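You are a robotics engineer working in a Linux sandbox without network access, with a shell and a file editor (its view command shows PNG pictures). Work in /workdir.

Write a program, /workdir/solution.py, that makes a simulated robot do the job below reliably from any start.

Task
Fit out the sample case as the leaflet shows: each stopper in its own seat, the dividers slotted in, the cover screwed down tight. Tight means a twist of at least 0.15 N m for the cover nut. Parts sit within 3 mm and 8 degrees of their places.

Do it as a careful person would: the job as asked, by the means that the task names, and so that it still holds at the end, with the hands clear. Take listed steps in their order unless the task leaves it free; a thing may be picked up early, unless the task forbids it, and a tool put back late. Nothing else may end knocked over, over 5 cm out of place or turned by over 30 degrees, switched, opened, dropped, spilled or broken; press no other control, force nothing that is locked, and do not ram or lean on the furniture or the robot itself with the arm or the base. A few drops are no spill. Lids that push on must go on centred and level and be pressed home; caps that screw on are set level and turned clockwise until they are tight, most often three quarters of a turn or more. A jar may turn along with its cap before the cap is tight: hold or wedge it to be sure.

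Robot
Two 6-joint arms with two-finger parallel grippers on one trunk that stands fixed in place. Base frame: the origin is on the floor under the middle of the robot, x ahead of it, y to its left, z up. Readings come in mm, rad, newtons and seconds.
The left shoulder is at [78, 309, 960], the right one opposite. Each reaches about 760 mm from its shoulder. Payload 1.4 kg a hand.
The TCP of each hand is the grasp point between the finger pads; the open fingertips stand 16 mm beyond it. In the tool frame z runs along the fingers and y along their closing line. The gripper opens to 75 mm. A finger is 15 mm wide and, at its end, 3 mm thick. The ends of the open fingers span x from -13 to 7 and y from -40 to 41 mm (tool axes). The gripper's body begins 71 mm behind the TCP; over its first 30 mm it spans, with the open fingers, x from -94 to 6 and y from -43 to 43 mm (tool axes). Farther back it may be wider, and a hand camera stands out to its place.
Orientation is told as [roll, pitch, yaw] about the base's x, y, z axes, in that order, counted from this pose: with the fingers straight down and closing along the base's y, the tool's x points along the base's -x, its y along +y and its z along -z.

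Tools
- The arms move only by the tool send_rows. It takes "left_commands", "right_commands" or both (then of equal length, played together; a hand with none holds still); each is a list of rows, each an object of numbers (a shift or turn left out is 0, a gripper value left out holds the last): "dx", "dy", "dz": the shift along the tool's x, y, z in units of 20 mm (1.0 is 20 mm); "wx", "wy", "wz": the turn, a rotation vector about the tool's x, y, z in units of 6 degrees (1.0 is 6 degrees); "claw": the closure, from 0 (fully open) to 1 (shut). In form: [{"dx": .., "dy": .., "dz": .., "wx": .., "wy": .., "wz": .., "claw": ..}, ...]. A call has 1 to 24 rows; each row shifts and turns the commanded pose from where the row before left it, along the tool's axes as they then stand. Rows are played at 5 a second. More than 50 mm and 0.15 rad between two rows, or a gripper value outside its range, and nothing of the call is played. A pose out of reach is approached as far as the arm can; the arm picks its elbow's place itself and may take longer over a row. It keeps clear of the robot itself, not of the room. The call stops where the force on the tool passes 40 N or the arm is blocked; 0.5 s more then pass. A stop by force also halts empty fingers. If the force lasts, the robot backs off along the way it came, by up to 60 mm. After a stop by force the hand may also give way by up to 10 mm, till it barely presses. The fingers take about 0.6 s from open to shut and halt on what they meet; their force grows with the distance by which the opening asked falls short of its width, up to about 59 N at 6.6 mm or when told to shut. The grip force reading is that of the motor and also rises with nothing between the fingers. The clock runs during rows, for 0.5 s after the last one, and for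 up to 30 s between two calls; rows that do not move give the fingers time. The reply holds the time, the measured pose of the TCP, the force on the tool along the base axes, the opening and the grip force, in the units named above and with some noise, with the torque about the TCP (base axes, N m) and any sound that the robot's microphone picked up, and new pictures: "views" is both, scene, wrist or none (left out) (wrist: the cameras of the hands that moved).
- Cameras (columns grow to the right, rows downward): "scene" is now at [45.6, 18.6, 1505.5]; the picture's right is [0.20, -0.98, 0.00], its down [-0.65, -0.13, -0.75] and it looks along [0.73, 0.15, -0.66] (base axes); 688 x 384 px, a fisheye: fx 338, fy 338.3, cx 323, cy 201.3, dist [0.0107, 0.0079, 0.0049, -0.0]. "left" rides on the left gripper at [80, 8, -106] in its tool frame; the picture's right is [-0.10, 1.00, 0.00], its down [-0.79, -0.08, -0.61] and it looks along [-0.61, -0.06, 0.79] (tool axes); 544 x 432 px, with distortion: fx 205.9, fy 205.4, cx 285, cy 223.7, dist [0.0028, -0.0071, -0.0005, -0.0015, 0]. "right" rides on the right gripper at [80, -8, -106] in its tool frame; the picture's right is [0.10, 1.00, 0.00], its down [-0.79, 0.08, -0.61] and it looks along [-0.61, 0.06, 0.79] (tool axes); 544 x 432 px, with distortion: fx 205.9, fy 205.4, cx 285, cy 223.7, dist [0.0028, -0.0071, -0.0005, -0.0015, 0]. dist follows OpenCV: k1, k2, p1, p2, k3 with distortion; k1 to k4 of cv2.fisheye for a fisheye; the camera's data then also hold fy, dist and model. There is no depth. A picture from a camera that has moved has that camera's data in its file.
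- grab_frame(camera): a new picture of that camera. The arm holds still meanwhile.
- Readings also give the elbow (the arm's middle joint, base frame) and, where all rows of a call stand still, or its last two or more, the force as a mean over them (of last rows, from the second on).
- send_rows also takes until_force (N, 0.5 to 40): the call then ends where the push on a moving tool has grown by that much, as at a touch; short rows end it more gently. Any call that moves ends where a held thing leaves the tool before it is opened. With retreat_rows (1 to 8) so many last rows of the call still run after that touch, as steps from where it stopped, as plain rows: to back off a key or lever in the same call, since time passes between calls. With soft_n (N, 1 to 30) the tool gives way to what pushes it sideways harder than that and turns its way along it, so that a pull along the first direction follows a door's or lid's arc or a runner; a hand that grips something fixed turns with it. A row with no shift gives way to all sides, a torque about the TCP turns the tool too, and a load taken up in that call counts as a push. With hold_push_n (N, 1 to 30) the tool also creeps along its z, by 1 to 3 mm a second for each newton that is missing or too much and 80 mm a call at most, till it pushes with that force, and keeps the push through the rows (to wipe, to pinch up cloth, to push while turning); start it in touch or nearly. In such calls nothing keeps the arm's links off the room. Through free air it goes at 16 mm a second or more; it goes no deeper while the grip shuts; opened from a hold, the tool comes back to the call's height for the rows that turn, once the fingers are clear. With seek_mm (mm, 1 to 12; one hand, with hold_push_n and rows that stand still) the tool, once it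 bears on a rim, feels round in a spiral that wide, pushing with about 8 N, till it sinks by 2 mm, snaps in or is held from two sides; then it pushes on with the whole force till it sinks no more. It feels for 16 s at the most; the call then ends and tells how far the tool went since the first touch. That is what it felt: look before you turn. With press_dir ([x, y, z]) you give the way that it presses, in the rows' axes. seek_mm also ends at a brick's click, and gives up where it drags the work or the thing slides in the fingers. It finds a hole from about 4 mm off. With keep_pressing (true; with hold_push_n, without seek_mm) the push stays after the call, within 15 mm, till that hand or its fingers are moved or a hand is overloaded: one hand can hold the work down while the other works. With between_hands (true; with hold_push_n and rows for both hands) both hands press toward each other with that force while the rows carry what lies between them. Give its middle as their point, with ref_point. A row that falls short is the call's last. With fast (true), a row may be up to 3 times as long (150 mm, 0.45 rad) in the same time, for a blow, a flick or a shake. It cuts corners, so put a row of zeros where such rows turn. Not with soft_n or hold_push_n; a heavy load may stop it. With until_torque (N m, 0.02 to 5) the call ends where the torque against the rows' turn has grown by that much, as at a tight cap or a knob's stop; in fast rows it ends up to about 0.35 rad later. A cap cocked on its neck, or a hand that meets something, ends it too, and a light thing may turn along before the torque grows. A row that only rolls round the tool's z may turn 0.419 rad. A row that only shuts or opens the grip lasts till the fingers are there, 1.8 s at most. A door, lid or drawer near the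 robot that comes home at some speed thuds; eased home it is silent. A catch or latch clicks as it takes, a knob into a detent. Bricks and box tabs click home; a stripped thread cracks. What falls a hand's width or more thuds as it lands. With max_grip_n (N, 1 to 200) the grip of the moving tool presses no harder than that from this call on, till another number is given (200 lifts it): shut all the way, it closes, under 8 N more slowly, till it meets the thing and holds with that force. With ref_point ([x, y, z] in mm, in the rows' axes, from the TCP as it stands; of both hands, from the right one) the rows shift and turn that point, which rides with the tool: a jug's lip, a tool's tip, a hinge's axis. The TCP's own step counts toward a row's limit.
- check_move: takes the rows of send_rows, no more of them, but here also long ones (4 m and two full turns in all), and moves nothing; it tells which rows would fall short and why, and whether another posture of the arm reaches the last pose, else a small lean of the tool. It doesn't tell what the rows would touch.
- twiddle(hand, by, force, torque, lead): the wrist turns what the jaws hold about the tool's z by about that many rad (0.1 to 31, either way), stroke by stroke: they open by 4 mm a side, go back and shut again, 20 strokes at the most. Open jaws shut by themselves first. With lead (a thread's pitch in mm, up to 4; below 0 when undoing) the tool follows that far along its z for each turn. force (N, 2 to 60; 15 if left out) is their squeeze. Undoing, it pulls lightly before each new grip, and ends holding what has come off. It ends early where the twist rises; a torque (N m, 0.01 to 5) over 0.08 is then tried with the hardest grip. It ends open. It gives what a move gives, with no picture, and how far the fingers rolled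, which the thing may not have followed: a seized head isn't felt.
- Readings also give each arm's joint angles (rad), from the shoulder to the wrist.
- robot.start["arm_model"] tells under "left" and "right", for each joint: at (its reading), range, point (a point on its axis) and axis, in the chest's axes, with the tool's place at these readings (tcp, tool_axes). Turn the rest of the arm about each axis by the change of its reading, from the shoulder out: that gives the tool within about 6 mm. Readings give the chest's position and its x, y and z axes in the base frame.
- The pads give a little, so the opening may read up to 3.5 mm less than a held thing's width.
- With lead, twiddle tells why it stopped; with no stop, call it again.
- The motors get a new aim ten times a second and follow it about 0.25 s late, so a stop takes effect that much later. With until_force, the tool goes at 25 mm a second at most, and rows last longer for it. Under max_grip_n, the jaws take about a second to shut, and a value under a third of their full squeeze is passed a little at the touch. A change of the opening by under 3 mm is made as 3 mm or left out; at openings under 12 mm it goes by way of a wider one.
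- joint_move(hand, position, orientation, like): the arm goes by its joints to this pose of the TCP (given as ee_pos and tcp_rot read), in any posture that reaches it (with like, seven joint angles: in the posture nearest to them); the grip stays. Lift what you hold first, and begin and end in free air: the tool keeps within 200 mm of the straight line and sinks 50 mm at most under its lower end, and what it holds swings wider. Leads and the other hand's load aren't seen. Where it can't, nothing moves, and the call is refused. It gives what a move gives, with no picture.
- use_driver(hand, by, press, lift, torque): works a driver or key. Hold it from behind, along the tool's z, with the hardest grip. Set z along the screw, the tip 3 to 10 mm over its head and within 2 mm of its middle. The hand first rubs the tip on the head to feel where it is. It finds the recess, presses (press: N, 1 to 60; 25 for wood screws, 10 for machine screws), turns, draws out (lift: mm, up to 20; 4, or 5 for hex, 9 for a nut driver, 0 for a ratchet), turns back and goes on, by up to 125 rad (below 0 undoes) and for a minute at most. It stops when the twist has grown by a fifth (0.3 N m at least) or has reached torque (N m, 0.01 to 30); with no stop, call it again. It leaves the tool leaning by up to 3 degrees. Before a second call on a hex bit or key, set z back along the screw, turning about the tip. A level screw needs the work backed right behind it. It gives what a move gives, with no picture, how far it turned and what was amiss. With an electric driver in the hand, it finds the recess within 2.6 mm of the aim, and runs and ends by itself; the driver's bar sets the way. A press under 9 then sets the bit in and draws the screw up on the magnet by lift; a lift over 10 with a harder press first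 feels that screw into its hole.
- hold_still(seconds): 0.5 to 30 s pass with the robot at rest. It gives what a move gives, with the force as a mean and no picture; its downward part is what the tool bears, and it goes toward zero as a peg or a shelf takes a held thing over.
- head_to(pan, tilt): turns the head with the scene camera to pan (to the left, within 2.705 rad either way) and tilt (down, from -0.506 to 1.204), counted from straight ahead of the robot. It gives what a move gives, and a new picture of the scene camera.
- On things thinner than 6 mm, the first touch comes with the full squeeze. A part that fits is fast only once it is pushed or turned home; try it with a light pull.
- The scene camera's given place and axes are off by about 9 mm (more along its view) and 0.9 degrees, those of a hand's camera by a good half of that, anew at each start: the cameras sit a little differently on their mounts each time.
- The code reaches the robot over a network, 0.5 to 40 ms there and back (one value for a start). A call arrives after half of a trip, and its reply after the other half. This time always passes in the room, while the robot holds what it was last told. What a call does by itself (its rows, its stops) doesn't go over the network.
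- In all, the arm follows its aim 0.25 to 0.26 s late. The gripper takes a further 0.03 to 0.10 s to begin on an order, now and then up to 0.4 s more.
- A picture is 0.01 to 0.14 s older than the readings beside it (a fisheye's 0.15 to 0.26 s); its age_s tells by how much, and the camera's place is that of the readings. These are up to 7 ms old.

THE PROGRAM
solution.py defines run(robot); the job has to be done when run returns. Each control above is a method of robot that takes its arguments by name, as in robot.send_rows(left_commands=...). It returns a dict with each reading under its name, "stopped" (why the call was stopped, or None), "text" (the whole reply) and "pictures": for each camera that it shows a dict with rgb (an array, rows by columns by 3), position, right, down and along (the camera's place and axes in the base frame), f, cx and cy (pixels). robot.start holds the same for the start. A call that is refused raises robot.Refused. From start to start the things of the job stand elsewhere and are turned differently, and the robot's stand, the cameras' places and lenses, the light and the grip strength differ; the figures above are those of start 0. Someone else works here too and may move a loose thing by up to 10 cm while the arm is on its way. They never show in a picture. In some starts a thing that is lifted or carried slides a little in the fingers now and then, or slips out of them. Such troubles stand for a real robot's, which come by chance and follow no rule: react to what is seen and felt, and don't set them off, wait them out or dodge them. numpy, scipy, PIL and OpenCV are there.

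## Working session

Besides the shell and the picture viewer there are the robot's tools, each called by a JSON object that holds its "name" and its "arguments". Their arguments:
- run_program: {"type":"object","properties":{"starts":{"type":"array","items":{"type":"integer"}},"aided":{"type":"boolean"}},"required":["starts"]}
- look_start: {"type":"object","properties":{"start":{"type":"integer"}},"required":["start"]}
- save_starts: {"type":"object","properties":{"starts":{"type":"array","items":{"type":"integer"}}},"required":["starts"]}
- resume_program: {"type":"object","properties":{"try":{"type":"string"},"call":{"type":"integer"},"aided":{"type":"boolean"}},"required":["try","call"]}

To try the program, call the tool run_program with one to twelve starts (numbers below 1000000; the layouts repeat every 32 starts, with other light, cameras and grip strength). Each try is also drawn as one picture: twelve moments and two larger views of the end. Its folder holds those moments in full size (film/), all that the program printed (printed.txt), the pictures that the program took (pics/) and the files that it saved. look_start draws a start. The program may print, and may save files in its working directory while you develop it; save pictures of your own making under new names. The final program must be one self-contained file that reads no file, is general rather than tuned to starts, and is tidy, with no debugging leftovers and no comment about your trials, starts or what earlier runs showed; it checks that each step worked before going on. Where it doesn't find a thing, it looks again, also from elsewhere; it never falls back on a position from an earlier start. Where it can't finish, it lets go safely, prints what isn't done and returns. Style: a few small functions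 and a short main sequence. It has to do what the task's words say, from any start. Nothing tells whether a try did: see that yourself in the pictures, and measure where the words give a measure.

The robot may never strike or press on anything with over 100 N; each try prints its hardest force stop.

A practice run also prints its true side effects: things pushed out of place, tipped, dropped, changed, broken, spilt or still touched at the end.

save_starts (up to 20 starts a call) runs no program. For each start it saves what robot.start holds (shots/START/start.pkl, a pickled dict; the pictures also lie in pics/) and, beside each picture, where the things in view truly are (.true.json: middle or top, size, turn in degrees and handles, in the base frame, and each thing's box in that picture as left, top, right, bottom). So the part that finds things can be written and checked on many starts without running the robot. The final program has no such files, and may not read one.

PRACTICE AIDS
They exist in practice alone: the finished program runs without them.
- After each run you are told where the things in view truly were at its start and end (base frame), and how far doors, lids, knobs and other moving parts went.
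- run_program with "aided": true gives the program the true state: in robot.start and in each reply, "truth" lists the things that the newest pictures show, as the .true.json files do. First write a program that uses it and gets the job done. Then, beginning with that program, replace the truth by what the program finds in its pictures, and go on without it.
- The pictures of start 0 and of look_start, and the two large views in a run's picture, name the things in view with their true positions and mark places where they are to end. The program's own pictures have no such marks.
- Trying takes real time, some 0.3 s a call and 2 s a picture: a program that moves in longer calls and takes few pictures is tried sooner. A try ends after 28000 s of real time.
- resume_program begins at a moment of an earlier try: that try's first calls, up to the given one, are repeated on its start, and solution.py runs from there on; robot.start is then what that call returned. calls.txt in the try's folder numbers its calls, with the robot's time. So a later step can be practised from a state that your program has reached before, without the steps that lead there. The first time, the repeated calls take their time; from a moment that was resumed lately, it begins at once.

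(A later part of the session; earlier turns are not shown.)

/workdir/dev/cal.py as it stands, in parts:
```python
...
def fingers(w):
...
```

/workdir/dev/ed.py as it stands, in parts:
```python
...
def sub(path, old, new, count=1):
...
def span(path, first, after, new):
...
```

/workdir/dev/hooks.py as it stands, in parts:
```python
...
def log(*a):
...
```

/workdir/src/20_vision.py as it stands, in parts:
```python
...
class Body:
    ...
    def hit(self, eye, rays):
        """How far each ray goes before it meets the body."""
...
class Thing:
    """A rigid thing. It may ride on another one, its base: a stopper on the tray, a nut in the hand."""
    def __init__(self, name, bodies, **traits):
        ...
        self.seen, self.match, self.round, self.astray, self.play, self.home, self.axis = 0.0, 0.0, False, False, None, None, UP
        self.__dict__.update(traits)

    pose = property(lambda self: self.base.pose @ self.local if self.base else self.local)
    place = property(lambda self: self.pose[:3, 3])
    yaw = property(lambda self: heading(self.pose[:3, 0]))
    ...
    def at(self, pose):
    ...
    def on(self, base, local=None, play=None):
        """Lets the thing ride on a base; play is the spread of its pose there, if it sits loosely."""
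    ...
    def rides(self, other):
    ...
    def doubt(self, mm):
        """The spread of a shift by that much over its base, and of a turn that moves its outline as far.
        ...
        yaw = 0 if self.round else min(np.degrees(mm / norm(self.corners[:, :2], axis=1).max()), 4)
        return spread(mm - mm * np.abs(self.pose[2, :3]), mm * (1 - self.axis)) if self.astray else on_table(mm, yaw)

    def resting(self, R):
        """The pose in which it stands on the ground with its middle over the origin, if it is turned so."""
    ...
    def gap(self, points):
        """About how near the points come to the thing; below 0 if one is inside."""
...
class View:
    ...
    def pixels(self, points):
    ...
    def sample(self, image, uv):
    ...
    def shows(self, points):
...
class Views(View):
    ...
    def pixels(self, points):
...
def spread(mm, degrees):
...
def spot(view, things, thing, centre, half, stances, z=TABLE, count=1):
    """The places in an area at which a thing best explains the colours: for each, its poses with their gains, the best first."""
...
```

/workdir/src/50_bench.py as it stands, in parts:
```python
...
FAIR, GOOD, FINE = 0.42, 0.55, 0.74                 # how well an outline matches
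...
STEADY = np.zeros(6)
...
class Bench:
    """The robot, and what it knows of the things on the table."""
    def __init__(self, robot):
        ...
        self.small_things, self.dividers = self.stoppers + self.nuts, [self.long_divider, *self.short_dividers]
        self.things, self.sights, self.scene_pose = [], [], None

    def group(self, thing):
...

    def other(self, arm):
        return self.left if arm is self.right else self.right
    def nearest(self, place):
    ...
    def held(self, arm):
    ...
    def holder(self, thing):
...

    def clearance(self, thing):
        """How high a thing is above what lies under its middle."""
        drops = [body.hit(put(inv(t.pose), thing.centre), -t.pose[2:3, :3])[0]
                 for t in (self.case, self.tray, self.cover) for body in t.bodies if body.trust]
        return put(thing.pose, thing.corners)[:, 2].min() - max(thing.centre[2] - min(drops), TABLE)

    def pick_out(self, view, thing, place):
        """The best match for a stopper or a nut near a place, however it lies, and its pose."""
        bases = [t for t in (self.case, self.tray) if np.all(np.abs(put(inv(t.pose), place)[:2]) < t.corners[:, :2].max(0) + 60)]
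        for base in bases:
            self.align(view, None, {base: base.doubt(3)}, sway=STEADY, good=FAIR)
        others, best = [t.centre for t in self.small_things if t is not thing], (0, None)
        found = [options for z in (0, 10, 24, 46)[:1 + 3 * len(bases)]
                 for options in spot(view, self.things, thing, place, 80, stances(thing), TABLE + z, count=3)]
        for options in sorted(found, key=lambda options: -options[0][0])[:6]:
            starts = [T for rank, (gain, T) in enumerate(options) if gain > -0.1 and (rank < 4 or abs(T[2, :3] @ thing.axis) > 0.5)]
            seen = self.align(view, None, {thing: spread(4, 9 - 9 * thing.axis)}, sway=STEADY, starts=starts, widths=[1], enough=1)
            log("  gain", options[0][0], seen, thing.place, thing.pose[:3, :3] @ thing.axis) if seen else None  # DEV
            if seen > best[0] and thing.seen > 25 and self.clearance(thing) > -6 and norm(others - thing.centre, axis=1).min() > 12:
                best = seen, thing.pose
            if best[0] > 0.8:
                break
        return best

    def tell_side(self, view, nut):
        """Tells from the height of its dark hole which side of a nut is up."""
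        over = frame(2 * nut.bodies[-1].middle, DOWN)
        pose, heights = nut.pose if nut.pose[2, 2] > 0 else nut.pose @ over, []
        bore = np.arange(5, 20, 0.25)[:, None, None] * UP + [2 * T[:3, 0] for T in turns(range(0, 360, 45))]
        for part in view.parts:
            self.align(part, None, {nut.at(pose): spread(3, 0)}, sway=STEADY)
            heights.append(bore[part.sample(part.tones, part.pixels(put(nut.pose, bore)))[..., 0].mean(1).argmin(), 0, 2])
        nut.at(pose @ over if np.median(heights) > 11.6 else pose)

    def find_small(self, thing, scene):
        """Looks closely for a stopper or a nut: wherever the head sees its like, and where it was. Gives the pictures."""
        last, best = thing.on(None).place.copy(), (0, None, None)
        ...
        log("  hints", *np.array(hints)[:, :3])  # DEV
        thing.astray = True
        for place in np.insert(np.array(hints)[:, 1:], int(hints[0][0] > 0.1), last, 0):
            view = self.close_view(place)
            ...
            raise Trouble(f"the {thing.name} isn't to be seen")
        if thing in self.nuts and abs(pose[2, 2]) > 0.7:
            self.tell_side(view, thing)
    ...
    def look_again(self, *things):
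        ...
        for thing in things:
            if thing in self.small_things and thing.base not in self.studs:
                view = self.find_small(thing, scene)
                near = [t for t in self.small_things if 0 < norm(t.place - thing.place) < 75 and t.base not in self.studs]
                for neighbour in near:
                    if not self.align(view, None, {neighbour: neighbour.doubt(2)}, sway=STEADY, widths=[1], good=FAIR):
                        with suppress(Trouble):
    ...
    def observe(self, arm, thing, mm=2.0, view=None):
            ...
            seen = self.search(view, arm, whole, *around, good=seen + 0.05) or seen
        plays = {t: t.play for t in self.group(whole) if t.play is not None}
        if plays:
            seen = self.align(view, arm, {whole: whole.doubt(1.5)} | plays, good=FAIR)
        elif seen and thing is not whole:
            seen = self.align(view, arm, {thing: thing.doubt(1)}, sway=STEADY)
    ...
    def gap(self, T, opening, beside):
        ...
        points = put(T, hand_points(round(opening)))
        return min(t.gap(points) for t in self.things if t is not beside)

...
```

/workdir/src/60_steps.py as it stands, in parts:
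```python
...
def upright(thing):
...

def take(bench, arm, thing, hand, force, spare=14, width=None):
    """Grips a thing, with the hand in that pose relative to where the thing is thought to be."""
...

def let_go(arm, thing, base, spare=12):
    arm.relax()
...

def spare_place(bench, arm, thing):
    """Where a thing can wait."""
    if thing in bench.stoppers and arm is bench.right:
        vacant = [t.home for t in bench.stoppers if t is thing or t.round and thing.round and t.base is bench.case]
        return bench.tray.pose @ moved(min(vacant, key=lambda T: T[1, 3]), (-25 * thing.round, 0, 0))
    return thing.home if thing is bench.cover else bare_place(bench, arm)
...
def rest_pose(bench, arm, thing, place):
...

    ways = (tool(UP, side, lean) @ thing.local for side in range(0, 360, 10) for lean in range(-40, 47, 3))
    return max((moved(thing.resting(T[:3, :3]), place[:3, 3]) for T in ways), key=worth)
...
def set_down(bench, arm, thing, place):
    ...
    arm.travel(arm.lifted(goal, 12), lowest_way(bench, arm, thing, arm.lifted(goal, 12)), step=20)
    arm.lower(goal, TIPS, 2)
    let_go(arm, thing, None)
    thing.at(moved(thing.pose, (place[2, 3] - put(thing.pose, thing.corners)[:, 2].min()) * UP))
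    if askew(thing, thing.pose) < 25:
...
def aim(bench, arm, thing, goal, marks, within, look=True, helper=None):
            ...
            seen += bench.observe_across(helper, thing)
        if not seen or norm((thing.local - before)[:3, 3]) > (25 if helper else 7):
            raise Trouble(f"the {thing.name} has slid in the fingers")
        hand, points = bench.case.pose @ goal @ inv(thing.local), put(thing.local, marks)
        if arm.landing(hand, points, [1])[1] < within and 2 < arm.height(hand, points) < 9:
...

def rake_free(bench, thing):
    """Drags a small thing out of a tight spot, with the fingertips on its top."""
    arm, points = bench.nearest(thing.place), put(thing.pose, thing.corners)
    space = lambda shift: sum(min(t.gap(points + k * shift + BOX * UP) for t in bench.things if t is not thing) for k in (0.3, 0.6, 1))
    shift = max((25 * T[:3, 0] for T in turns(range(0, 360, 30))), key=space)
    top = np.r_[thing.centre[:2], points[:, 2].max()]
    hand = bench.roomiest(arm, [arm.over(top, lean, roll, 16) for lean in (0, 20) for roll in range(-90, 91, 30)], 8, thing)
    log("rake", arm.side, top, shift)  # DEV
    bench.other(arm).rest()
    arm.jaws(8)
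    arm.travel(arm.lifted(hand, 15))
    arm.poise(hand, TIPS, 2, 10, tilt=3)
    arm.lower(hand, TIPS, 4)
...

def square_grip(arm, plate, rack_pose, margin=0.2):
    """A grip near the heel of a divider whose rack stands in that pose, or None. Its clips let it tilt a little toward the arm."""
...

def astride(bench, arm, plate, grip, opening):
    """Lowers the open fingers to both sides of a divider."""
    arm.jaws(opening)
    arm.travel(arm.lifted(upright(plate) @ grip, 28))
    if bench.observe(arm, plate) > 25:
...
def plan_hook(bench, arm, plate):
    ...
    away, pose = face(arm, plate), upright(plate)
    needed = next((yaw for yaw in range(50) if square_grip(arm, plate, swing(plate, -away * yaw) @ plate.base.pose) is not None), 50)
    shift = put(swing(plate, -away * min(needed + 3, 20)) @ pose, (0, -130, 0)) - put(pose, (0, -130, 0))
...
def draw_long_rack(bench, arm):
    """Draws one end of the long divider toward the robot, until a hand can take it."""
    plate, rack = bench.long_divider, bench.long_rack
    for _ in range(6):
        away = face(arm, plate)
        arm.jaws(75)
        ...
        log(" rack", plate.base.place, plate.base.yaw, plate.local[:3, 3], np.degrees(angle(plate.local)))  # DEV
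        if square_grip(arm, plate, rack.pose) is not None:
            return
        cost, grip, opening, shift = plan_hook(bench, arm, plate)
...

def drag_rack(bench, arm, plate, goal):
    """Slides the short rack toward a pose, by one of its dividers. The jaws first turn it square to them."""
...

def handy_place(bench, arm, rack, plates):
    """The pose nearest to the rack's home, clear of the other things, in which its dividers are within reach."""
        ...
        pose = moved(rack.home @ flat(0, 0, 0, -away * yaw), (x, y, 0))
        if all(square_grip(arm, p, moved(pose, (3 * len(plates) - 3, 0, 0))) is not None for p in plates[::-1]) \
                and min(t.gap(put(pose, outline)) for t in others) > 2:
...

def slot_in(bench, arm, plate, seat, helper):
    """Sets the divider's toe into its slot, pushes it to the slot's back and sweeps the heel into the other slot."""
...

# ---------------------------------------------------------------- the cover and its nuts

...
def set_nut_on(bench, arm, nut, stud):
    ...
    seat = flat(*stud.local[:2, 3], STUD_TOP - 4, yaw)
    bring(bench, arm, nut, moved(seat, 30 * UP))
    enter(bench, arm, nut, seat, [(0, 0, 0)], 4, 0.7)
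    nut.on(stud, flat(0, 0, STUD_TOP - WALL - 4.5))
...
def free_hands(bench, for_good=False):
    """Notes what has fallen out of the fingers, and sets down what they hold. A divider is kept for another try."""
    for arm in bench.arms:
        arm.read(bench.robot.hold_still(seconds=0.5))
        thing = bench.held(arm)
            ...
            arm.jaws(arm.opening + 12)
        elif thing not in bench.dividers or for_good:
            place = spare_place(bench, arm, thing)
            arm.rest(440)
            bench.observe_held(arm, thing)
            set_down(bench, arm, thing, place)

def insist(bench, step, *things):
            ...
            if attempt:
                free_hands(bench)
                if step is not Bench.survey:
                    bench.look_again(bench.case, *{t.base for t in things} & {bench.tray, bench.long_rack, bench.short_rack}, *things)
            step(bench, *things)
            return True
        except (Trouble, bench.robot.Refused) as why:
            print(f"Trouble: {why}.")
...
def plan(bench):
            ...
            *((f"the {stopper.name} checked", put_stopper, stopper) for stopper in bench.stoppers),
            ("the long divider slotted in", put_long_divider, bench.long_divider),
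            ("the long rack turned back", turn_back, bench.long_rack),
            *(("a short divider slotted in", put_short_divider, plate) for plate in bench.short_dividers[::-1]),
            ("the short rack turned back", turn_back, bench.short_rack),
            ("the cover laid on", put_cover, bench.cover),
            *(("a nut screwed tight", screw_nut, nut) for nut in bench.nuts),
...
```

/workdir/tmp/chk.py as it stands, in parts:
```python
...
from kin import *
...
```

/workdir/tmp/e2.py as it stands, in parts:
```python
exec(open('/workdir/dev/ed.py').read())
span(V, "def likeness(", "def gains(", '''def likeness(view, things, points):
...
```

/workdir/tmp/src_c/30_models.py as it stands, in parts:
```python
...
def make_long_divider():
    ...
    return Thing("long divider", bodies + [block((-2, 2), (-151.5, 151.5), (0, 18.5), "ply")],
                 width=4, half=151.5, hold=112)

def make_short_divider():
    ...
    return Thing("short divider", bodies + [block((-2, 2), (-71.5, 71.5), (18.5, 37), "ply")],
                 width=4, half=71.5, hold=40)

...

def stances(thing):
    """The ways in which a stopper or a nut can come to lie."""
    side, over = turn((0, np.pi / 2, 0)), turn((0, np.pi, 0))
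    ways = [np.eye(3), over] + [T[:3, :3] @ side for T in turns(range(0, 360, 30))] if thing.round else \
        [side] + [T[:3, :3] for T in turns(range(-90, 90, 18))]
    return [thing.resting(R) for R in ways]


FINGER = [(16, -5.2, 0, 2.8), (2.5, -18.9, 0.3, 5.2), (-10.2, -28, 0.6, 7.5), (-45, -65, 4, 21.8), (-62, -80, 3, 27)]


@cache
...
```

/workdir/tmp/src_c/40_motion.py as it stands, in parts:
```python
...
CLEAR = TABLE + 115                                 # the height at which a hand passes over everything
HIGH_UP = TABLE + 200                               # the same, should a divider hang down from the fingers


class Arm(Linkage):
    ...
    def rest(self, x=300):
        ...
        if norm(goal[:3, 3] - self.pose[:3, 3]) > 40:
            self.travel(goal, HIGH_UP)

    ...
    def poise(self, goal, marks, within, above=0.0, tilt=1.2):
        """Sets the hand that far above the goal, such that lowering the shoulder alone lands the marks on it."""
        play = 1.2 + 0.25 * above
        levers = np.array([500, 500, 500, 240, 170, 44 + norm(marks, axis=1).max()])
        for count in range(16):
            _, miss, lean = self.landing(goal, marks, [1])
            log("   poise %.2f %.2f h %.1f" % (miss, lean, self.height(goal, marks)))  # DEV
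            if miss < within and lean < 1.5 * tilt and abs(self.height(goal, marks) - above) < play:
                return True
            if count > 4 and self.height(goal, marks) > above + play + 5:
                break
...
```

View /workdir/tmp/a.png

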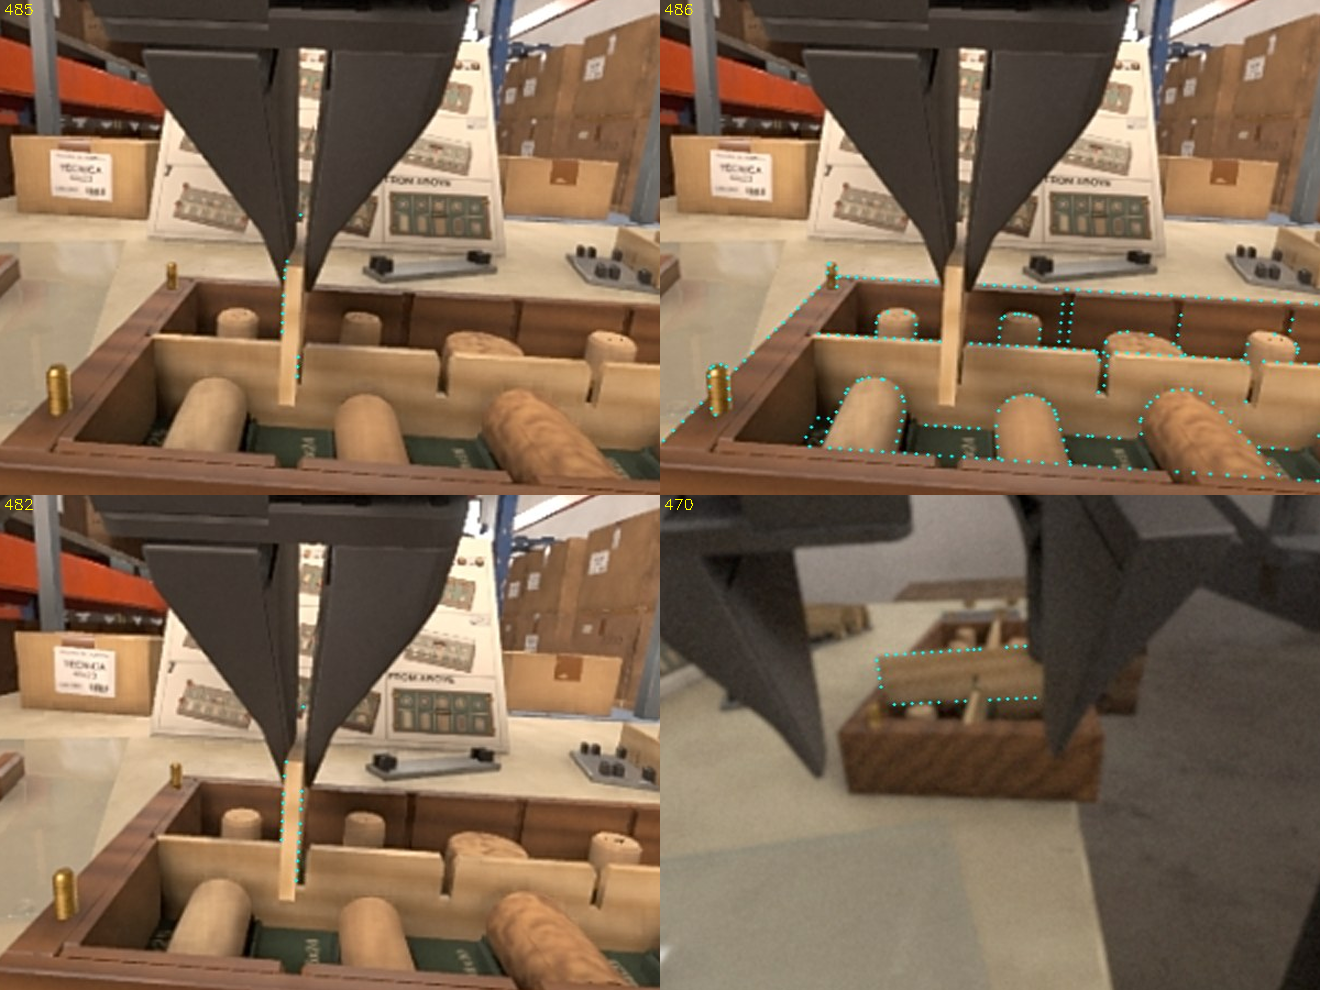

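```bash
cd /workdir && for r in 043_start58 043_start51 043_start59 043_start39; do echo "== $r"; grep -h "^STEP put_.*divider\|^try\|^ low\|SEEN\|^ A\|^ B\|^ s " runs/$r/log.txt | python -c "
import sys,re
o=''
for l in sys.stdin:
    n=re.findall(r'-?\d+\.\d*',l)
    if l.startswith('STEP'): o+='\n'+l.split()[1][4:9]
    elif l.startswith('try'): o+=' |'
    elif l.startswith(' low'): o+=' low(%s %s %s)'%tuple(n[:3])
    elif 'SEEN' in l: o+=' SEEN(%s %s %s/%s %s)'%(n[0],n[1],n[2],n[3],n[5])
    else: o+=l.split()[0]
print(o[:1500])"; done
```

```text
== 043_start58

long_ | low(-1.1 -2.4 -5.9)AsBs SEEN(0.7 -0.2 -15.7/-0.2 -6.6) SEEN(1.5 0.3 -38.2/0.3 -37.5)
short | low(0.9 -2.2 -3.5)AsBss SEEN(-0.8 -0.4 -13.6/0.6 -5.5) SEEN(0. -0.1 -34.8/0.9 -34.1)
short | low(1.1 -2.8 -5.7)AsBs SEEN(0.5 -0.2 -11.7/0.3 -3.2) SEEN(0.4 0.4 -37.3/-0.2 -37.3)
short | low(1.6 -3.2 -6.4)AsBss SEEN(-0.6 0.4 -10.4/0.7 -5.8) SEEN(0.3 0.5 -37.3/0.1 -37.)
short | low(1.3 -4.4 -7.2)AsBss SEEN(-0.5 -0.2 -8.9/0.7 -4.5) SEEN(0.2 -0.5 -37.3/-0.6 -36.6)
== 043_start51

long_ | low(-2.1 -1.1 -4.)AsBssssss | low(-1.9 0.8 -1.9)ssssss | low(-2. -0.9 -4.8)AsBsssss SEEN(2.5 -0.2 -7.9/-0.4 -8.5) SEEN(1.1 -0.2 -38.3/0.2 -36.7)
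short | low(0.8 -2.4 -3.5)AsBsss SEEN(1. -0.6 -14.8/-0.4 -3.7) SEEN(-0.1 0.4 -35./-0.1 -34.6)
short | low(-0.6 -5.7 -3.5)Assssss | low(1.3 -3.1 -7.4)AsBs SEEN(0.6 -0.8 -17.4/0.5 -9.4) SEEN(-0. 0.5 -37.8/-0.1 -37.3)
short | low(0.7 -2.7 -5.6)AsBssssss | low(0.7 -3.2 -5.)AsBs SEEN(0.7 -0.2 -12.5/0.5 -5.8) SEEN(0.1 0.4 -37.3/0. -37.4)
short | low(1.6 -2.8 -5.9)AsBss SEEN(-0.2 -0.3 -10.5/0.8 -4.4) SEEN(0.5 -0.4 -36.8/0.1 -36.5)
== 043_start59

long_ | low(1.9 -1.5 -3.2)AsBss SEEN(-1.8 1.4 -3.6/1.1 -7.1) SEEN(-1.7 2.2 -2.5/0.3 -37.5) | low(1.5 -2.5 -4.8)AsBs SEEN(-0.2 -0.4 -11.6/0.9 -5.4) SEEN(-0.4 0.6 -38.3/0. -37.2)
short | low(1.4 -2.9 -3.6)AsBssssss | low(0.4 -1.9 -1.5)ssAsssBssss SEEN(-4.5 -1.4 -11./1. -5.5) SEEN(-2.8 -0.7 -34.6/-0.1 -33.5) | low(1.7 -1.6 -4.3)AsBssssss | low(-0.2 -0.4 -1.9)ssssss | low(-0.6 -1.9 -2.2)ssssss | low(-0.5 -2.5 -2.8)ssssss | low(-0. -2.1 -1.8)ssssss | low(0.9 -1.9 -3.1)AsBssssss | low(-1. -1.4 0.7)ssAsssBsssss SEEN(-1.2 -0.5 -10.6/-0.7 -7.5) SEEN(-2.1 -0.1 -30.2/-0.3 -32.9) | low(0.4 -1.7 -2.3)sAsBs SEEN(-1.3 -0.8 -12.8/-0.2 -4.4) SEEN(-1.6 -0. -36.7/-0.2 -36.8)
short
== 043_start39

long_ | low(-2.1 -1.9 -4.6)AsBsssss SEEN(-0.4 3.2 -2.1/-5.9 -7.1) | low(-0.6 -1.9 -4.7)AsBssss SEEN(-2. 0.1 -15.7/0.6 -7.4) SEEN(-0.4 0.4 -37.2/0.5 -37.)
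short
```

```bash
cd /workdir && grep -c "levelled" runs/0[2-4]*/log.txt | grep -v ":0"; grep -h "slid in" runs/0[2-4]*/log.txt | cut -c1-80 | sort | uniq -c | head; grep -n "left the tool" runs/0[2-4]*/log.txt | grep HEARD | cut -c1-130; cat dev/x_drop.py
```

```text
      1 TROUBLE the plastic-top stopper has slid in the fingers 423.70
      1 TROUBLE the plastic-top stopper has slid in the fingers 441.40
      1 TROUBLE the plastic-top stopper has slid in the fingers 459.10
      1 TROUBLE the plastic-top stopper has slid in the fingers 476.70
      1 TROUBLE the plastic-top stopper has slid in the fingers 494.00
      1 TROUBLE the short divider has slid in the fingers 1244.90
      1 TROUBLE the short divider has slid in the fingers 1267.00
      1 TROUBLE the short divider has slid in the fingers 773.20
runs/039_start3/log.txt:320:  HEARD 240.30 stopped in row 7 (right hand): the held thing left the tool; the commanded pose is now 
runs/040_start3/log.txt:459:  HEARD 363.20 stopped in row 6 (right hand): the held thing left the tool; the commanded pose is now 
runs/041_start1/log.txt:273:  HEARD 261.10 stopped in row 6 (right hand): the held thing left the tool; the commanded pose is now 
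runs/041_start12/log.txt:730:  HEARD 712.20 stopped in row 3 (left hand): the held thing left the tool; the commanded pose is now 
runs/041_start9/log.txt:614:  HEARD 520.70 stopped in row 1 (right hand): the held thing left the tool; the commanded pose is now 
runs/042_start8/log.txt:1074:  HEARD 993.20 stopped in row 3 (right hand): the held thing left the tool; the commanded pose is now
runs/043_start51/log.txt:2336:  HEARD 1602.50 stopped in row 6 (left hand): the held thing left the tool; the commanded pose is no
runs/043_start51/log.txt:3198:  HEARD 2800.90 stopped in row 6 (right hand): the held thing left the tool; the commanded pose is n
runs/043_start58/log.txt:1810:  HEARD 1271.90 stopped in row 5 (left hand): the held thing left the tool; the commanded pose is no
runs/043_start58/log.txt:2347:  HEARD 1816.00 stopped in row 6 (left hand): the held thing left the tool; the commanded pose is no
runs/043_start59/log.txt:2080:  HEARD 1457.10 stopped in row 6 (right hand): the held thing left the tool; the commanded pose is n

RNG = [None]; DROPPED = set()
_travel = Arm.travel
def travel(self, goal, clear=CLEAR, step=35.0):
    b = BENCH[0]; t = b.held(self)
    if t is not None and id(t) not in DROPPED and t in VICTIMS:
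        DROPPED.add(id(t)); rng = RNG[0]
        self.drift = np.eye(4); self.sync()
        path = self.line([self.raised(self.pose, clear), self.raised(goal, clear), goal], step)
        k = rng.integers(2, len(path) + 1)
        self.follow(path[:k])
        if t in b.nuts or rng.random() < 0.5:
            self.glide(self.raised(self.over(self.pose[:3, 3], 56 if t in b.nuts else 36), 0))
        log("DROP", t.name, t.place)
        self.jaws(self.opening + 10); self.jaws(0, 10)
        b.robot.hold_still(seconds=2)
        spy(b, t)
        raise Trouble("dropped on purpose")
    return _travel(self, goal, clear, step)
Arm.travel = travel
def spy(b, thing):
    t = [x for x in b.robot.grab_frame(camera="scene").get("truth") or [] if x["name"] == thing.name]
    if t:
        x = min(t, key=lambda x: norm(np.array(x["centre"]) - thing.place)); log(" true", np.array(x["centre"]), "tilt", x["tilt"])
_fs = Bench.find_small
def fs(self, thing, scene):
    _fs(self, thing, scene); log(" FOUND", put(thing.pose, thing.middle).round(), askew(thing, thing.pose)); spy(self, thing)
Bench.find_small = fs
def trouble(b): pass
BENCH = [None]; VICTIMS = []
def main(robot):
    robot = Counted(robot); b = BENCH[0] = Bench(robot); RNG[0] = np.random.default_rng(int(time.time() * 1000) % 100000)
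    VICTIMS.extend(b.nuts[::2] + [b.stoppers[k] for k in RNG[0].choice(5, 2, False)] + [b.stoppers[5 + k] for k in RNG[0].choice(5, 3, False)])
    for name, step, *things in plan(b)[:26]: insist(b, step, *things)
    log("END", robot.t, "real", int(time.time() - _T0))
```

```bash
cd /workdir && cp -r src tmp/src_d && cat dev/ed.py && cat > tmp/e1.py <<'E'
exec(open('/workdir/dev/ed.py').read())
# ---- things
sub(V, '''        self.__dict__.update(traits)

    pose =''', '''        self.__dict__.update(traits)
        self.spin = traits.get("axis", UP * self.round)     # the turn that doesn't show

    pose =''')
sub(V, "mm * (1 - self.axis)) if self.astray", "mm * (1 - self.spin)) if self.astray")
sub(M, "width=4, half=151.5, hold=112)", "width=4, half=151.5, hold=112, notches=np.array(list(product([0], SLOTS, (23, 28, 33)))))")
sub(M, "width=4, half=71.5, hold=40)", "width=4, half=71.5, hold=40, notches=np.array(list(product([0], [0], (4, 9, 14)))))")
span(M, "def stances(thing):", "    return [thing.resting(R) for R in ways]", '''def stances(thing):
    """The ways in which a stopper, a nut or a divider can come to lie."""
    side, over = turn((0, np.pi / 2, 0)), turn((0, np.pi, 0))
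    around = lambda R, yaws: [T[:3, :3] @ R for T in turns(yaws)]
    if thing.round:
        ways = [np.eye(3), over] + around(side, range(0, 360, 30))
    elif thing.spin.any():
        ways = [side] + around(np.eye(3), range(-90, 90, 18))
    else:
        ways = [R for tilt in (-0.7, 0, 0.7, np.pi / 2) for R in around(turn((0, tilt, 0)), range(-90, 90, 10))]
''')
# ---- motion
sub(N, '''        for count in range(16):
            _, miss, lean = self.landing(goal, marks, [1])
''', '''        lowest = np.inf
        for count in range(16):
            _, miss, lean = self.landing(goal, marks, [1])
            lowest = min(lowest, self.height(goal, marks))
''')
sub(N, "if count > 4 and self.height(goal, marks) > above + play + 5:", "if count > 5 and lowest > above + play + 5:")
sub(N, "play = 1.2 + 0.25 * above", "play = max(within, 1.2) + 0.25 * above")
sub(N, "HIGH_UP = TABLE + 200                               # the same, should a divider hang down from the fingers\n", "")
sub(N, "self.travel(goal, HIGH_UP)", "self.travel(goal, CLEAR + 50)")
# ---- bench
sub(B, '''        self.things, self.sights, self.scene_pose = [], [], None
''', '''        self.parts, self.racks = self.small_things + self.dividers, (self.long_rack, self.short_rack)
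        self.things, self.sights, self.scene_pose = [], [], None
''')
span(B, "    def clearance(self, thing):", "    def tell_side(", '''    def clearance(self, thing):
        """How high a thing is above what lies under its middle. A divider may lean, and counts from the table."""
        drops = [body.hit(put(inv(t.pose), thing.centre), -t.pose[2:3, :3])[0]
                 for t in (self.case, self.tray, self.cover) for body in t.bodies if body.trust and thing not in self.dividers]
        return put(thing.pose, thing.corners)[:, 2].min() - max(thing.centre[2] - min(drops, default=np.inf), TABLE)

    def pick_out(self, view, thing, place):
        """The best match for a part near a place, however it lies, and its pose."""
        near = lambda t: np.all(np.abs(put(inv(t.pose), place)[:2]) < t.corners[:, :2].max(0) + thing.corners.max() + 40)
        bases = list(filter(near, (self.case, self.tray, *self.racks)))
        for base in bases:
            self.align(view, None, {base: base.doubt(3)} | self.plays(base), sway=STEADY, good=FAIR)
        others, best = [t.centre for t in self.parts if t is not thing], (0, None)
        found = [options for z in (0, 10, 24, 46)[:1 + 3 * len(bases)]
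                 for options in spot(view, self.things, thing, place, 80, stances(thing), TABLE + z, count=3)]
        for options in sorted(found, key=lambda options: -options[0][0])[:6]:
            starts = [T for rank, (gain, T) in enumerate(options) if gain > -0.1 and (rank < 4 or abs(T[2, :3] @ thing.spin) > 0.5)]
            seen = self.align(view, None, {thing: spread(4, 9 - 9 * thing.spin)}, sway=STEADY, starts=starts, widths=[1], enough=1)
            log("  gain", options[0][0], seen, thing.place, thing.pose[:3, :3] @ thing.axis) if seen else None  # DEV
            if seen > best[0] and thing.seen > 25 and self.clearance(thing) > -6 and norm(others - thing.centre, axis=1).min() > 12:
                best = seen, thing.pose
            if best[0] > 0.8:
                break
        return best

    def tell_edge(self, view, plate):
        """Tells from its notches which way round a divider lies."""
        def contrast(part, pose):
            points = put(pose, plate.notches + np.outer((-6, 0, 6), (0, 1, 0))[:, None])
            before, notch, behind = part.sample(part.tones, part.pixels(points))
            return np.minimum(norm(notch - before, axis=1), norm(notch - behind, axis=1)) @ part.shows(points[1])

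        plate.at(max(plate.pose, plate.pose @ frame(2 * plate.middle, DOWN), key=lambda T: sum(contrast(part, T) for part in view.parts)))

''')
sub(B, "find_small", "find_part", 0)
sub(B, "Looks closely for a stopper or a nut: wherever", "Looks closely for a part: wherever")
sub(B, '''        thing.astray = True
''', '''        thing.astray = True
''')
sub(B, '''        if thing in self.nuts and abs''', '''        if thing in self.dividers:
            self.tell_edge(view, thing)
        if thing in self.nuts and abs''')
sub(B, '''            if thing in self.small_things and thing.base not in self.studs:
                view = self.find_part(thing, scene)
                near = [t for t in self.small_things if 0 < norm(t.place - thing.place) < 75 and t.base not in self.studs]
                for neighbour in near:
''', '''            if thing in self.small_things and thing.base not in self.studs or thing in self.dividers and not thing.base:
                view = self.find_part(thing, scene)
                near = lambda t: 0 < norm(t.place - thing.place) < thing.corners.max() + 50 and t.base not in self.studs
                for neighbour in filter(near, self.small_things if self.cover.base is None else []):
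''')
sub(B, '''    def other(self, arm):''', '''    def plays(self, base):
        return {t: t.play for t in self.group(base) if t.play is not None}

    def other(self, arm):''')
sub(B, '''        plays = {t: t.play for t in self.group(whole) if t.play is not None}
        if plays:
            seen = self.align(view, arm, {whole: whole.doubt(1.5)} | plays, good=FAIR)
''', '''        if plays := self.plays(whole):
            seen = self.align(view, arm, {whole: whole.doubt(1.5)} | plays, good=FAIR) or seen
''')
E
python tmp/e1.py && grep -n "HIGH_UP" src/*.py
```

```text
A, V, M, N, B, S, H = ['/workdir/' + p for p in ('src/10_arm.py', 'src/20_vision.py', 'src/30_models.py', 'src/40_motion.py', 'src/50_bench.py', 'src/60_steps.py', 'dev/hooks.py')]
def sub(path, old, new, count=1):
    s = open(path).read()
    assert old in s, (path, old[:70])
    assert count == 0 or s.count(old) == count, (s.count(old), old[:70])
    open(path, 'w').write(s.replace(old, new))
def span(path, first, after, new):
    s = open(path).read(); a = s.index(first); b = s.index(after, a + 1) if after else len(s)
    open(path, 'w').write(s[:a] + new + s[b:])
src/60_steps.py:553:    arm.travel(ground @ frame((0, 40, 120)) @ plate.grip, HIGH_UP)
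src/60_steps.py:571:    arm.travel(arm.raised(bench.case.pose @ seat @ inv(plate.local), HIGH_UP), HIGH_UP)
```

```bash
cd /workdir && cat > tmp/e2.py <<'E'
exec(open('/workdir/dev/ed.py').read())
sub(B, "self.small_things if self.cover.base is None else []", "self.nuts if self.cover.base else self.small_things")
span(S, "def take(bench", "def let_go(", '''def square_to_pads(arm, plate):
    """The pads turn a divider until its faces, or else its edges, lie flat on them."""
    pivot, normal = frame(arm.pose[:3, 3]), plate.pose[:3, 0 if arm.opening < 20 else 2]
    about = np.cross(normal, arm.pose[:3, 1] * np.sign(arm.pose[:3, 1] @ normal))
    plate.at(pivot @ frame(R=turn(about / np.sinc(np.arcsin(norm(about)) / np.pi))) @ inv(pivot) @ plate.pose)


def take(bench, arm, thing, hand, force, spare=14, width=None):
    """Grips a thing, with the hand in that pose relative to where the thing is thought to be."""
    stand, width = lambda: thing.pose if thing.play is None else upright(thing), width or thing.width
    goal = lambda grip=inv(stand()) @ hand: stand() @ grip
    within = 1.0 if thing in bench.small_things else 2.2
    if not bench.holder(thing):
        bench.other(arm).rest()
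    arm.jaws(width + spare)
    for _ in range(4):
        arm.travel(arm.above(goal(), 35), max(CLEAR, goal()[2, 3] + 45))
        if bench.observe(arm, thing, 3) < 10:
            break
    arm.glide(arm.above(goal(), 25), arm.above(goal(), 8))
    for _ in range(3):
        if bench.observe(arm, thing) > 8 * within:
            raise Trouble(f"the {thing.name} is being moved")
        if arm.landing(goal(), TIPS, [1])[1] < 1.5 * within and abs(arm.height(goal(), TIPS)) < 0.6 + within:
            break
        arm.poise(goal(), TIPS, within, tilt=2)
    if arm.height(goal(), TIPS) > 4 + within:
        raise Trouble(f"the fingers don't get down to the {thing.name}")
    if thing in bench.dividers and not thing.base:
        arm.lower(goal(), TIPS, 4)
    arm.jaws(0, force)
    log(" shut", (inv(goal()) @ arm.pose)[:3, 3]) if norm((goal() - arm.pose)[:3, 3]) > 3 else None  # DEV
    arm.relax()
    log(" gripped", arm.opening, (inv(goal()) @ arm.pose)[:3, 3])  # DEV
    if not (2 if thing in bench.dividers else width - 4.5) < arm.opening < width + 2:
        raise Trouble(f"the fingers didn't get the {thing.name}")
    if thing in bench.dividers:
        square_to_pads(arm, thing)
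    thing.at(moved(thing.pose, -put(inv(arm.pose) @ thing.pose, thing.middle)[1] * arm.pose[:3, 1]))
    if thing not in bench.dividers:
        bench.align(arm.view(), arm, {thing: thing.doubt(1)}, sway=STEADY)
    thing.on(arm.hand).astray = False


''')
sub(S, '''def spare_place(bench, arm, thing):
    """Where a thing can wait."""
''', '''def spare_place(bench, arm, thing):
    """Where a thing can wait."""
    if thing in bench.dividers:
        return bench.case.pose @ flat(125, (thing.half - 151.5) * arm.sign, 0, 90 - 90 * arm.sign)
''')
sub(S, '''    ways = (tool(UP, side, lean) @ thing.local for side''', '''    if thing in bench.dividers:     # level along its length, and so that it falls flat
        toe = thing.local[:3, 1] * -np.sign(thing.local[0, 1])
        hand = tool(UP, 90, np.clip(np.degrees(np.arcsin(toe[2])), 0, 44))
        T = place @ frame(R=turn((0, 0.5 * arm.sign * (arm.opening < 20), 0))) @ hand @ thing.local
        return moved(thing.resting(T[:3, :3]), place[:3, 3])
    ways = (tool(UP, side, lean) @ thing.local for side''')
sub(S, '''    arm.lower(goal, TIPS, 2)
    let_go(arm, thing, None)
''', '''    arm.lower(goal, TIPS, 2)
    let_go(arm, thing, None, max(12, 36 - arm.opening))
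''')
span(S, "def rake_free(", "    log(\"rake\"", '''def rake_free(bench, thing):
    """Drags a part out of a tight spot, or nearer, with the fingertips on its top."""
    arm, points, long = bench.nearest(thing.place), put(thing.pose, thing.corners), thing in bench.dividers
    top = np.r_[thing.centre[:2], points[:, 2].max()]
    if long:
        face(arm, thing)
        top = put(thing.pose, (0, 22 - thing.half, 18.5 + 16 * thing.pose[2, 2])) + 2 * UP
    space = lambda shift: sum(min(t.gap(points + k * shift + BOX * UP) for t in bench.things[1:] if t is not thing) for k in (0.3, 0.6, 1))
    shift = max(((25 + 35 * long) * T[:3, 0] for T in turns(range(0, 360, 15))),
                key=lambda shift: min(space(shift), 30) - 0.2 * max(norm(top + shift - arm.base), 520))
    hand = bench.roomiest(arm, [arm.over(top, lean, roll, 16) for lean in (0, 20) for roll in range(-90, 91, 30)], 8, thing)
''')
span(S, "def square_grip(", "def astride(", '''def square_grip(bench, arm, plate, rack_pose=None):
    """A grip near the heel of a divider in its rack, or None. Its clips let it tilt a little toward the arm.
    For a pose that the rack is yet to be given, some reach is kept in hand."""
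    pose = upright(plate) if rack_pose is None else rack_pose @ inv(plate.base.pose) @ upright(plate)
    away = -np.sign(put(inv(pose), arm.base)[0])
    for lean, tilt in product(range(30, 53 if rack_pose is None else 47, 2), (0, 0.06)):
        grip = frame(R=turn((0, -away * tilt * (lean > 40), 0))) @ heel_grip(plate, lean)
        if arm.room(pose @ grip) > min(0.3, 1.45 - lean / 40) and bench.gap(pose @ grip, 18, plate.base) > 3:
            return grip
    return None


''')
sub(S, "def square_grip(", '''def heel_grip(plate, lean, slant=0):
    return tips_at((0, -plate.hold, 23), 90 + slant, lean)


def square_grip(''')
sub(B, "for t in self.things if t is not beside)", "for t in self.things if not t.rides(beside))")
sub(S, "square_grip(arm, plate, swing", "square_grip(bench, arm, plate, swing")
sub(S, "square_grip(arm, plate, rack.pose) is not None:\n            return", "square_grip(bench, arm, plate, rack.pose) is not None:\n            return")
sub(S, "square_grip(arm, p, moved", "square_grip(bench, arm, p, moved")
span(S, "def drag_rack(", "def handy_place(", '''def slide_rack(arm, rack, goal):
    """Slides the short rack toward a pose, as far as the arm reaches, by the divider in the fingers."""
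    hold = inv(rack.pose) @ arm.pose
    way = [rack.pose] + list(takewhile(lambda T: arm.room(T @ hold) > 0.05, (between(rack.pose, goal, k / 20) for k in range(1, 21))))
    arm.glide(*(T @ hold for T in way[::-4][::-1]), step=5)
    arm.relax()
    rack.at(way[-1])
    log(" slid", len(way), goal[:3, 3], heading(goal[:3, 0]))  # DEV


def turn_rack(bench, arm, plate, goal):
    """Brings the short rack toward a pose, by one of its dividers. The jaws first turn it square to them."""
    rack, away = plate.base, face(arm, plate)
    forks = ((heel_grip(plate, 46, -away * slant), slant) for slant in range(0, 60, 2))
    grip, slant = next((G, slant) for G, slant in forks if arm.room(upright(plate) @ G) > 0.12 or slant == 58)
    log("fork", slant, rack.place, rack.yaw)  # DEV
    astride(bench, arm, plate, moved(grip, (6 * away * np.sin(np.radians(slant)), 0, 2)),
            20 * np.tan(np.radians(slant)) + 18 / np.cos(np.radians(slant)))
    pivot = frame(put(plate.pose, (0, -plate.hold, 0)))
    arm.jaws(0, 30)
    rack.at(pivot @ flat(0, 0, 0, -away * slant) @ inv(pivot) @ rack.pose)
    with suppress(Trouble):
        bench.observe(arm, plate, 5)
    log(" turned", rack.place, rack.yaw, arm.opening, plate.local[:3, 3])  # DEV
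    slide_rack(arm, rack, goal)
    arm.jaws(20)
    arm.glide(arm.lifted(arm.pose, 45))
    view = arm.view()
    bench.observe(arm, plate, 4, view)
    bench.align(view, arm, {plate: 4 * plate.play}, sway=STEADY, widths=[1], good=plate.match)
    log(" dragged", rack.place, rack.yaw, plate.local[:3, 3])  # DEV


''')
span(S, "def slot_in(", "# ---------------------------------------------------------------- the cover", '''def unrack(bench, plate):
    """Takes a divider out of its rack. Of the short ones the farthest comes first, and the last one slides the rack back."""
    rack, arm, plates = plate.base, bench.right, bench.group(plate.base)[1:]
    if rack is bench.long_rack:
        arm = min(bench.arms, key=lambda arm: plan_hook(bench, arm, plate)[0])
        draw_long_rack(bench, arm)
    rack.home = rack.pose if rack.home is None else rack.home
    for each in plates:
        face(arm, each)
    for _ in range(3):
        if rack is bench.short_rack and square_grip(bench, arm, plate) is None:
            turn_rack(bench, arm, plates[0], handy_place(bench, arm, rack, plates))
    grip, homeward = square_grip(bench, arm, plate), rack is bench.short_rack and len(plates) == 1
    if grip is None:
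        raise Trouble(f"the {plate.name} is out of reach")
    log(plate.name, arm.side, grip[:3, 2], arm.room(upright(plate) @ grip), arm.reply["t"])  # DEV
    goal = handy_place(bench, arm, rack, plates) if homeward else None
    take(bench, arm, plate, upright(plate) @ grip, 200)
    if homeward:
        slide_rack(arm, rack, goal)
    lifted, way = arm.lifted(arm.pose, 22), -plate.pose[:3, 1] if plates[1:] else -np.eye(3)[0]
    free = takewhile(lambda T: bench.gap(T, 4, rack) > 8 and arm.room(T) > 0.05, (moved(lifted, mm * (way + UP / 9)) for mm in range(10, 141, 10)))
    arm.glide(lifted, step=4)
    arm.glide([lifted, *free][-1])


def loose_grips(plate):
    """Hand poses from above, across a divider however it lies, each with the width that it meets and its merit."""
    for end, back in product((1, -1), (plate.half - 25, plate.half - 55 - 36 * (plate.half > 100))):
        section, along = put(plate.pose, [(0, -end * back, z) for z in np.linspace(0, 37, 38)]), heading(end * plate.pose[:3, 1])
        low, high = section[:, 2].min(), section[:, 2].max()
        for z, slant, lean in product({low - 0.5, max(high - 13, low - 0.5), max(high - 5, low - 0.5)}, range(-36, 37, 12), range(16, 53, 4)):
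            part, skew = section[section[:, 2] > z], np.radians(abs(slant))
            width = (norm((part[0] - part[-1])[:2]) + 4) / np.cos(skew) + 15 * np.tan(skew)
            yield tips_at(np.r_[part.mean(0)[:2], z], along + slant, lean), width, back / 6 + (low - z) / 4 - abs(slant) / 4 - abs(lean - 34) / 8


def meeting(bench, giver, plate):
    """Where a hand that holds a divider by its edges can hold it upright for the other one, and the other's grip; or None."""
    taker = bench.other(giver)
    plate.local = plate.local @ flat(0, 0, 0, 180 * (inv(plate.local)[1, 3] < 0))
    places = [bench.case.pose @ flat(x, 0, 125, 90 - 90 * taker.sign + yaw) for x in (100, 125) for yaw in range(-20, 21, 10)]
    room = lambda way: min(giver.room(way[0] @ inv(plate.local)), taker.room(way[0] @ way[1]), 0.4) + way[0][0, 3] / 1000
    best = max(product(places, [heel_grip(plate, 40)]), key=room)
    apart = Thing("hand", giver.hand.bodies).at(inv(plate.local)).gap(put(best[1], hand_points(30)))
    log(" meeting", room(best) - best[0][0, 3] / 1000, apart, inv(plate.local)[:3, 3])  # DEV
    return best if apart > 15 and giver.room(best[0] @ inv(plate.local)) > 0.05 else None


def hand_over(bench, giver, plate, place, grip):
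    giver.travel(place @ inv(plate.local), CLEAR + 30, step=25)
    if not bench.observe_held(giver, plate):
        raise Trouble(f"the {plate.name} has slid in the fingers")
    take(bench, bench.other(giver), plate, plate.pose @ grip, 200, 22)
    giver.jaws(62)
    giver.glide(giver.pose @ frame((0, 0, -60)), step=8)


def recover(bench, plate):
    """Gets a fallen divider back into a proper grip. It is laid flat, taken by its edges and handed over."""
    for _ in range(7):
        ways = [(bench.ease(arm, hand, width + 11, plate) + merit, arm, hand, width) for hand, width, merit in loose_grips(plate)
                for arm in bench.arms if arm.room(hand) > 0.15 and bench.gap(hand, width + 11, plate) > 0]
        if ways:
            _, arm, hand, width = max(ways, key=lambda way: way[0])
            log("loose", arm.side, (inv(plate.pose) @ hand)[:3, 2:].T.ravel(), width)  # DEV
            take(bench, arm, plate, hand, 25, 11, width)
            plate.astray = True
            arm.glide(arm.above(arm.pose, 45), step=5)
            if bench.observe_held(arm, plate) and 33 < arm.opening < 39 and (way := meeting(bench, arm, plate)):
                return hand_over(bench, arm, plate, *way)
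            set_down(bench, arm, plate, spare_place(bench, arm, plate))
        else:
            rake_free(bench, plate)
        bench.look_again(plate)
    raise Trouble(f"the {plate.name} can't be picked up")


def slot_in(bench, arm, plate, seat, helper):
    """Sets the divider's toe into its slot, pushes it to the slot's back and sweeps the heel into the other slot.
    Tells how far it stays above the floor."""
    toe, heel = ends = np.array([[0, plate.half, 0], [0, -plate.half, 0]])
    depth = WALL - FLOOR
    sunk = lambda: depth - heights(plate, ends)
    ahead = lambda: put(inv(bench.case.pose @ seat), plate.place)[1]
    state = lambda tag: log(" " + tag, *(put(inv(bench.case.pose @ seat) @ plate.pose, ends) - ends - depth * UP).round(1))  # DEV

    def sweep(goal, pivot, done, push=0.0):
        log(" B" if push else " A")  # DEV
        for aside in (0, 4, -4, 7, -7, 0):
            if done():
                return True
            carry(bench, arm, plate, goal @ tipped(pivot, 0, 0, 0, aside), step=2.5, push=push)
            state("s")  # DEV
        return done()

    def seen_sunk():
        bench.observe(arm, bench.case)
        bench.observe_across(helper, plate)
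        state("SEEN"); log(" ", bench.case.place[:2].round(1))  # DEV
        return sunk().min()

    for short, aside in [(2, 0), (2, 0), (4, 2), (4, -2), (6, 0), (3, 3.5), (3, -3.5), (1, 0)]:
        log("try", arm.reply["t"])  # DEV
        pose = lambda sunk, ahead, tip: seat @ tipped(toe, depth - sunk, ahead, tip) @ tipped(heel, 0, 0, 0, aside * (tip > 0))
        carry(bench, arm, plate, pose(-9, -short, 10))
        arm.lower(*aim(bench, arm, plate, pose(0.5, -short, 10), ends, 1.0, helper=helper), 4.5)
        state("low")  # DEV
        if sweep(pose(6, -2.5 - short, 10), heel, lambda: sunk()[0] > 3) and sweep(pose(5, 3, 10), heel, lambda: ahead() > -0.7) \\
                and sweep(pose(8, 3, 6), toe, lambda: sunk()[1] > 3.5, 1.2) and seen_sunk() > 2.5:
            carry(bench, arm, plate, pose(14, 0, 0), pose(depth + 3, 0, 0), step=4)
            if (reached := seen_sunk()) > depth - 14:
                return depth - reached
    raise Trouble(f"the {plate.name} doesn't go into its slots")


def press_home(bench, arm, plate):
    hand = plate.pose @ tips_at((0, -12, 37), 90, 25)
    arm.jaws(0, 5)
    arm.travel(arm.above(hand, 15), TABLE + 70)
    bench.observe(arm, bench.case)
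    arm.poise(hand, TIPS, 1.2, 8, tilt=3)
    arm.lower(hand, TIPS, 2)
    arm.press(3, hand[:3, 3])
    height = arm.height(hand, TIPS)
    log(" pressed", height)  # DEV
    arm.glide(arm.above(hand, 25), step=5)
    if height > 2.5:
        raise Trouble(f"the {plate.name} stands proud of the case")


def put_divider(bench, plate):
    if plate.base is bench.case:
        return press_home(bench, bench.right if plate.local[1, 1] > -0.5 else bench.left, plate)
    if plate.base in bench.racks:
        unrack(bench, plate)
    elif not bench.holder(plate):
        recover(bench, plate)
    arm = bench.holder(plate)
    helper = bench.other(arm)
    seat = flat(0, 0, FLOOR, 90 - 90 * arm.sign) if plate is bench.long_divider \\
        else flat(0, SLOTS[::-1][bench.short_dividers.index(plate)], FLOOR, -90)
    away = -np.sign(put(inv(bench.case.pose @ seat), helper.base)[0])
    helper.rest()
    bring(bench, arm, plate, moved(seat, 60 * UP))
    helper.jaws(75)
    helper.travel(bench.case.pose @ seat @ tool(((0.85 * plate.half - 240) * away, plate.half / 2 - 40, 92), 90 - 78 * away, 28))
    proud = slot_in(bench, arm, plate, seat, helper)
    let_go(arm, plate, bench.case, 8)
    plate.local = seat
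    arm.glide(moved(arm.pose, 25 * UP), step=5)
    if proud > 2.5:
        press_home(bench, arm, plate)


''')
sub(S, '''        if not seen or norm((thing.local - before)[:3, 3]) > (25 if helper else 7):
''', '''        if not seen or norm((thing.local - before)[:3, 3]) > (25 if helper else 7):
            thing.astray = True
''')
sub(S, '''    plate, rack = bench.long_divider, bench.long_rack
    for _ in range(6):''', '''    plate, rack = bench.long_divider, bench.long_rack
    bench.other(arm).rest()
    for _ in range(6):''')
sub(S, '''    """Lowers the open fingers to both sides of a divider."""
''', '''    """Lowers the open fingers to both sides of a divider."""
    bench.other(arm).rest()
''')
sub(S, "elif thing not in bench.dividers or for_good:", "elif thing not in bench.dividers or thing.astray or for_good:")
sub(S, "A divider is kept for another try.", "A well held divider is kept.")
sub(S, '''            place = spare_place(bench, arm, thing)
            arm.rest(440)
''', '''            place = spare_place(bench, arm, thing)
            bench.other(arm).rest()
            arm.rest(440)
''')
sub(S, '''    for arm in bench.arms:
        arm.read(bench.robot.hold_still''', '''    for arm in sorted(bench.arms, key=lambda arm: bool(bench.held(arm))):
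        arm.read(bench.robot.hold_still''')
sub(S, '''                free_hands(bench)
                if step is not Bench.survey:
                    bench.look_again(bench.case, *{t.base for t in things} & {bench.tray, bench.long_rack, bench.short_rack}, *things)
''', '''                free_hands(bench)
                if attempt == 4 and step is put_divider and not bench.holder(*things):
                    things[0].on(None)
                if step is not Bench.survey:
                    bench.look_again(bench.case, *{t.base for t in things} & {bench.tray, *bench.racks}, *things)
''')
sub(S, "except (Trouble, bench.robot.Refused) as why:", "except (Trouble, bench.robot.Refused, ValueError, cv2.error) as why:")
sub(S, "put_long_divider, bench", "put_divider, bench")
sub(S, "put_short_divider, plate", "put_divider, plate")
sub(S, '''            ("the cover laid on"''', '''            *((f"the {stopper.name} checked again", put_stopper, stopper) for stopper in bench.stoppers),
            ("the cover laid on"''')
# nuts: low, and up only well away from the table's edge
sub(S, '''    bring(bench, arm, nut, moved(seat, 30 * UP))
''', '''    inland = arm.over(put(bench.case.pose, (105, -225 * arm.sign, 50)))     # from here a nut that falls stays on the table
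    arm.travel(inland, lowest_way(bench, arm, nut, inland), step=20)
    bring(bench, arm, nut, moved(seat, 18 * UP), TABLE + 95)
''')
E
python tmp/e2.py && python dev/chk.py
```

```text
unused: ['extra', 'load', 'os', 'renew', 'snap', 'spy', 'truth']
unused methods: []
```

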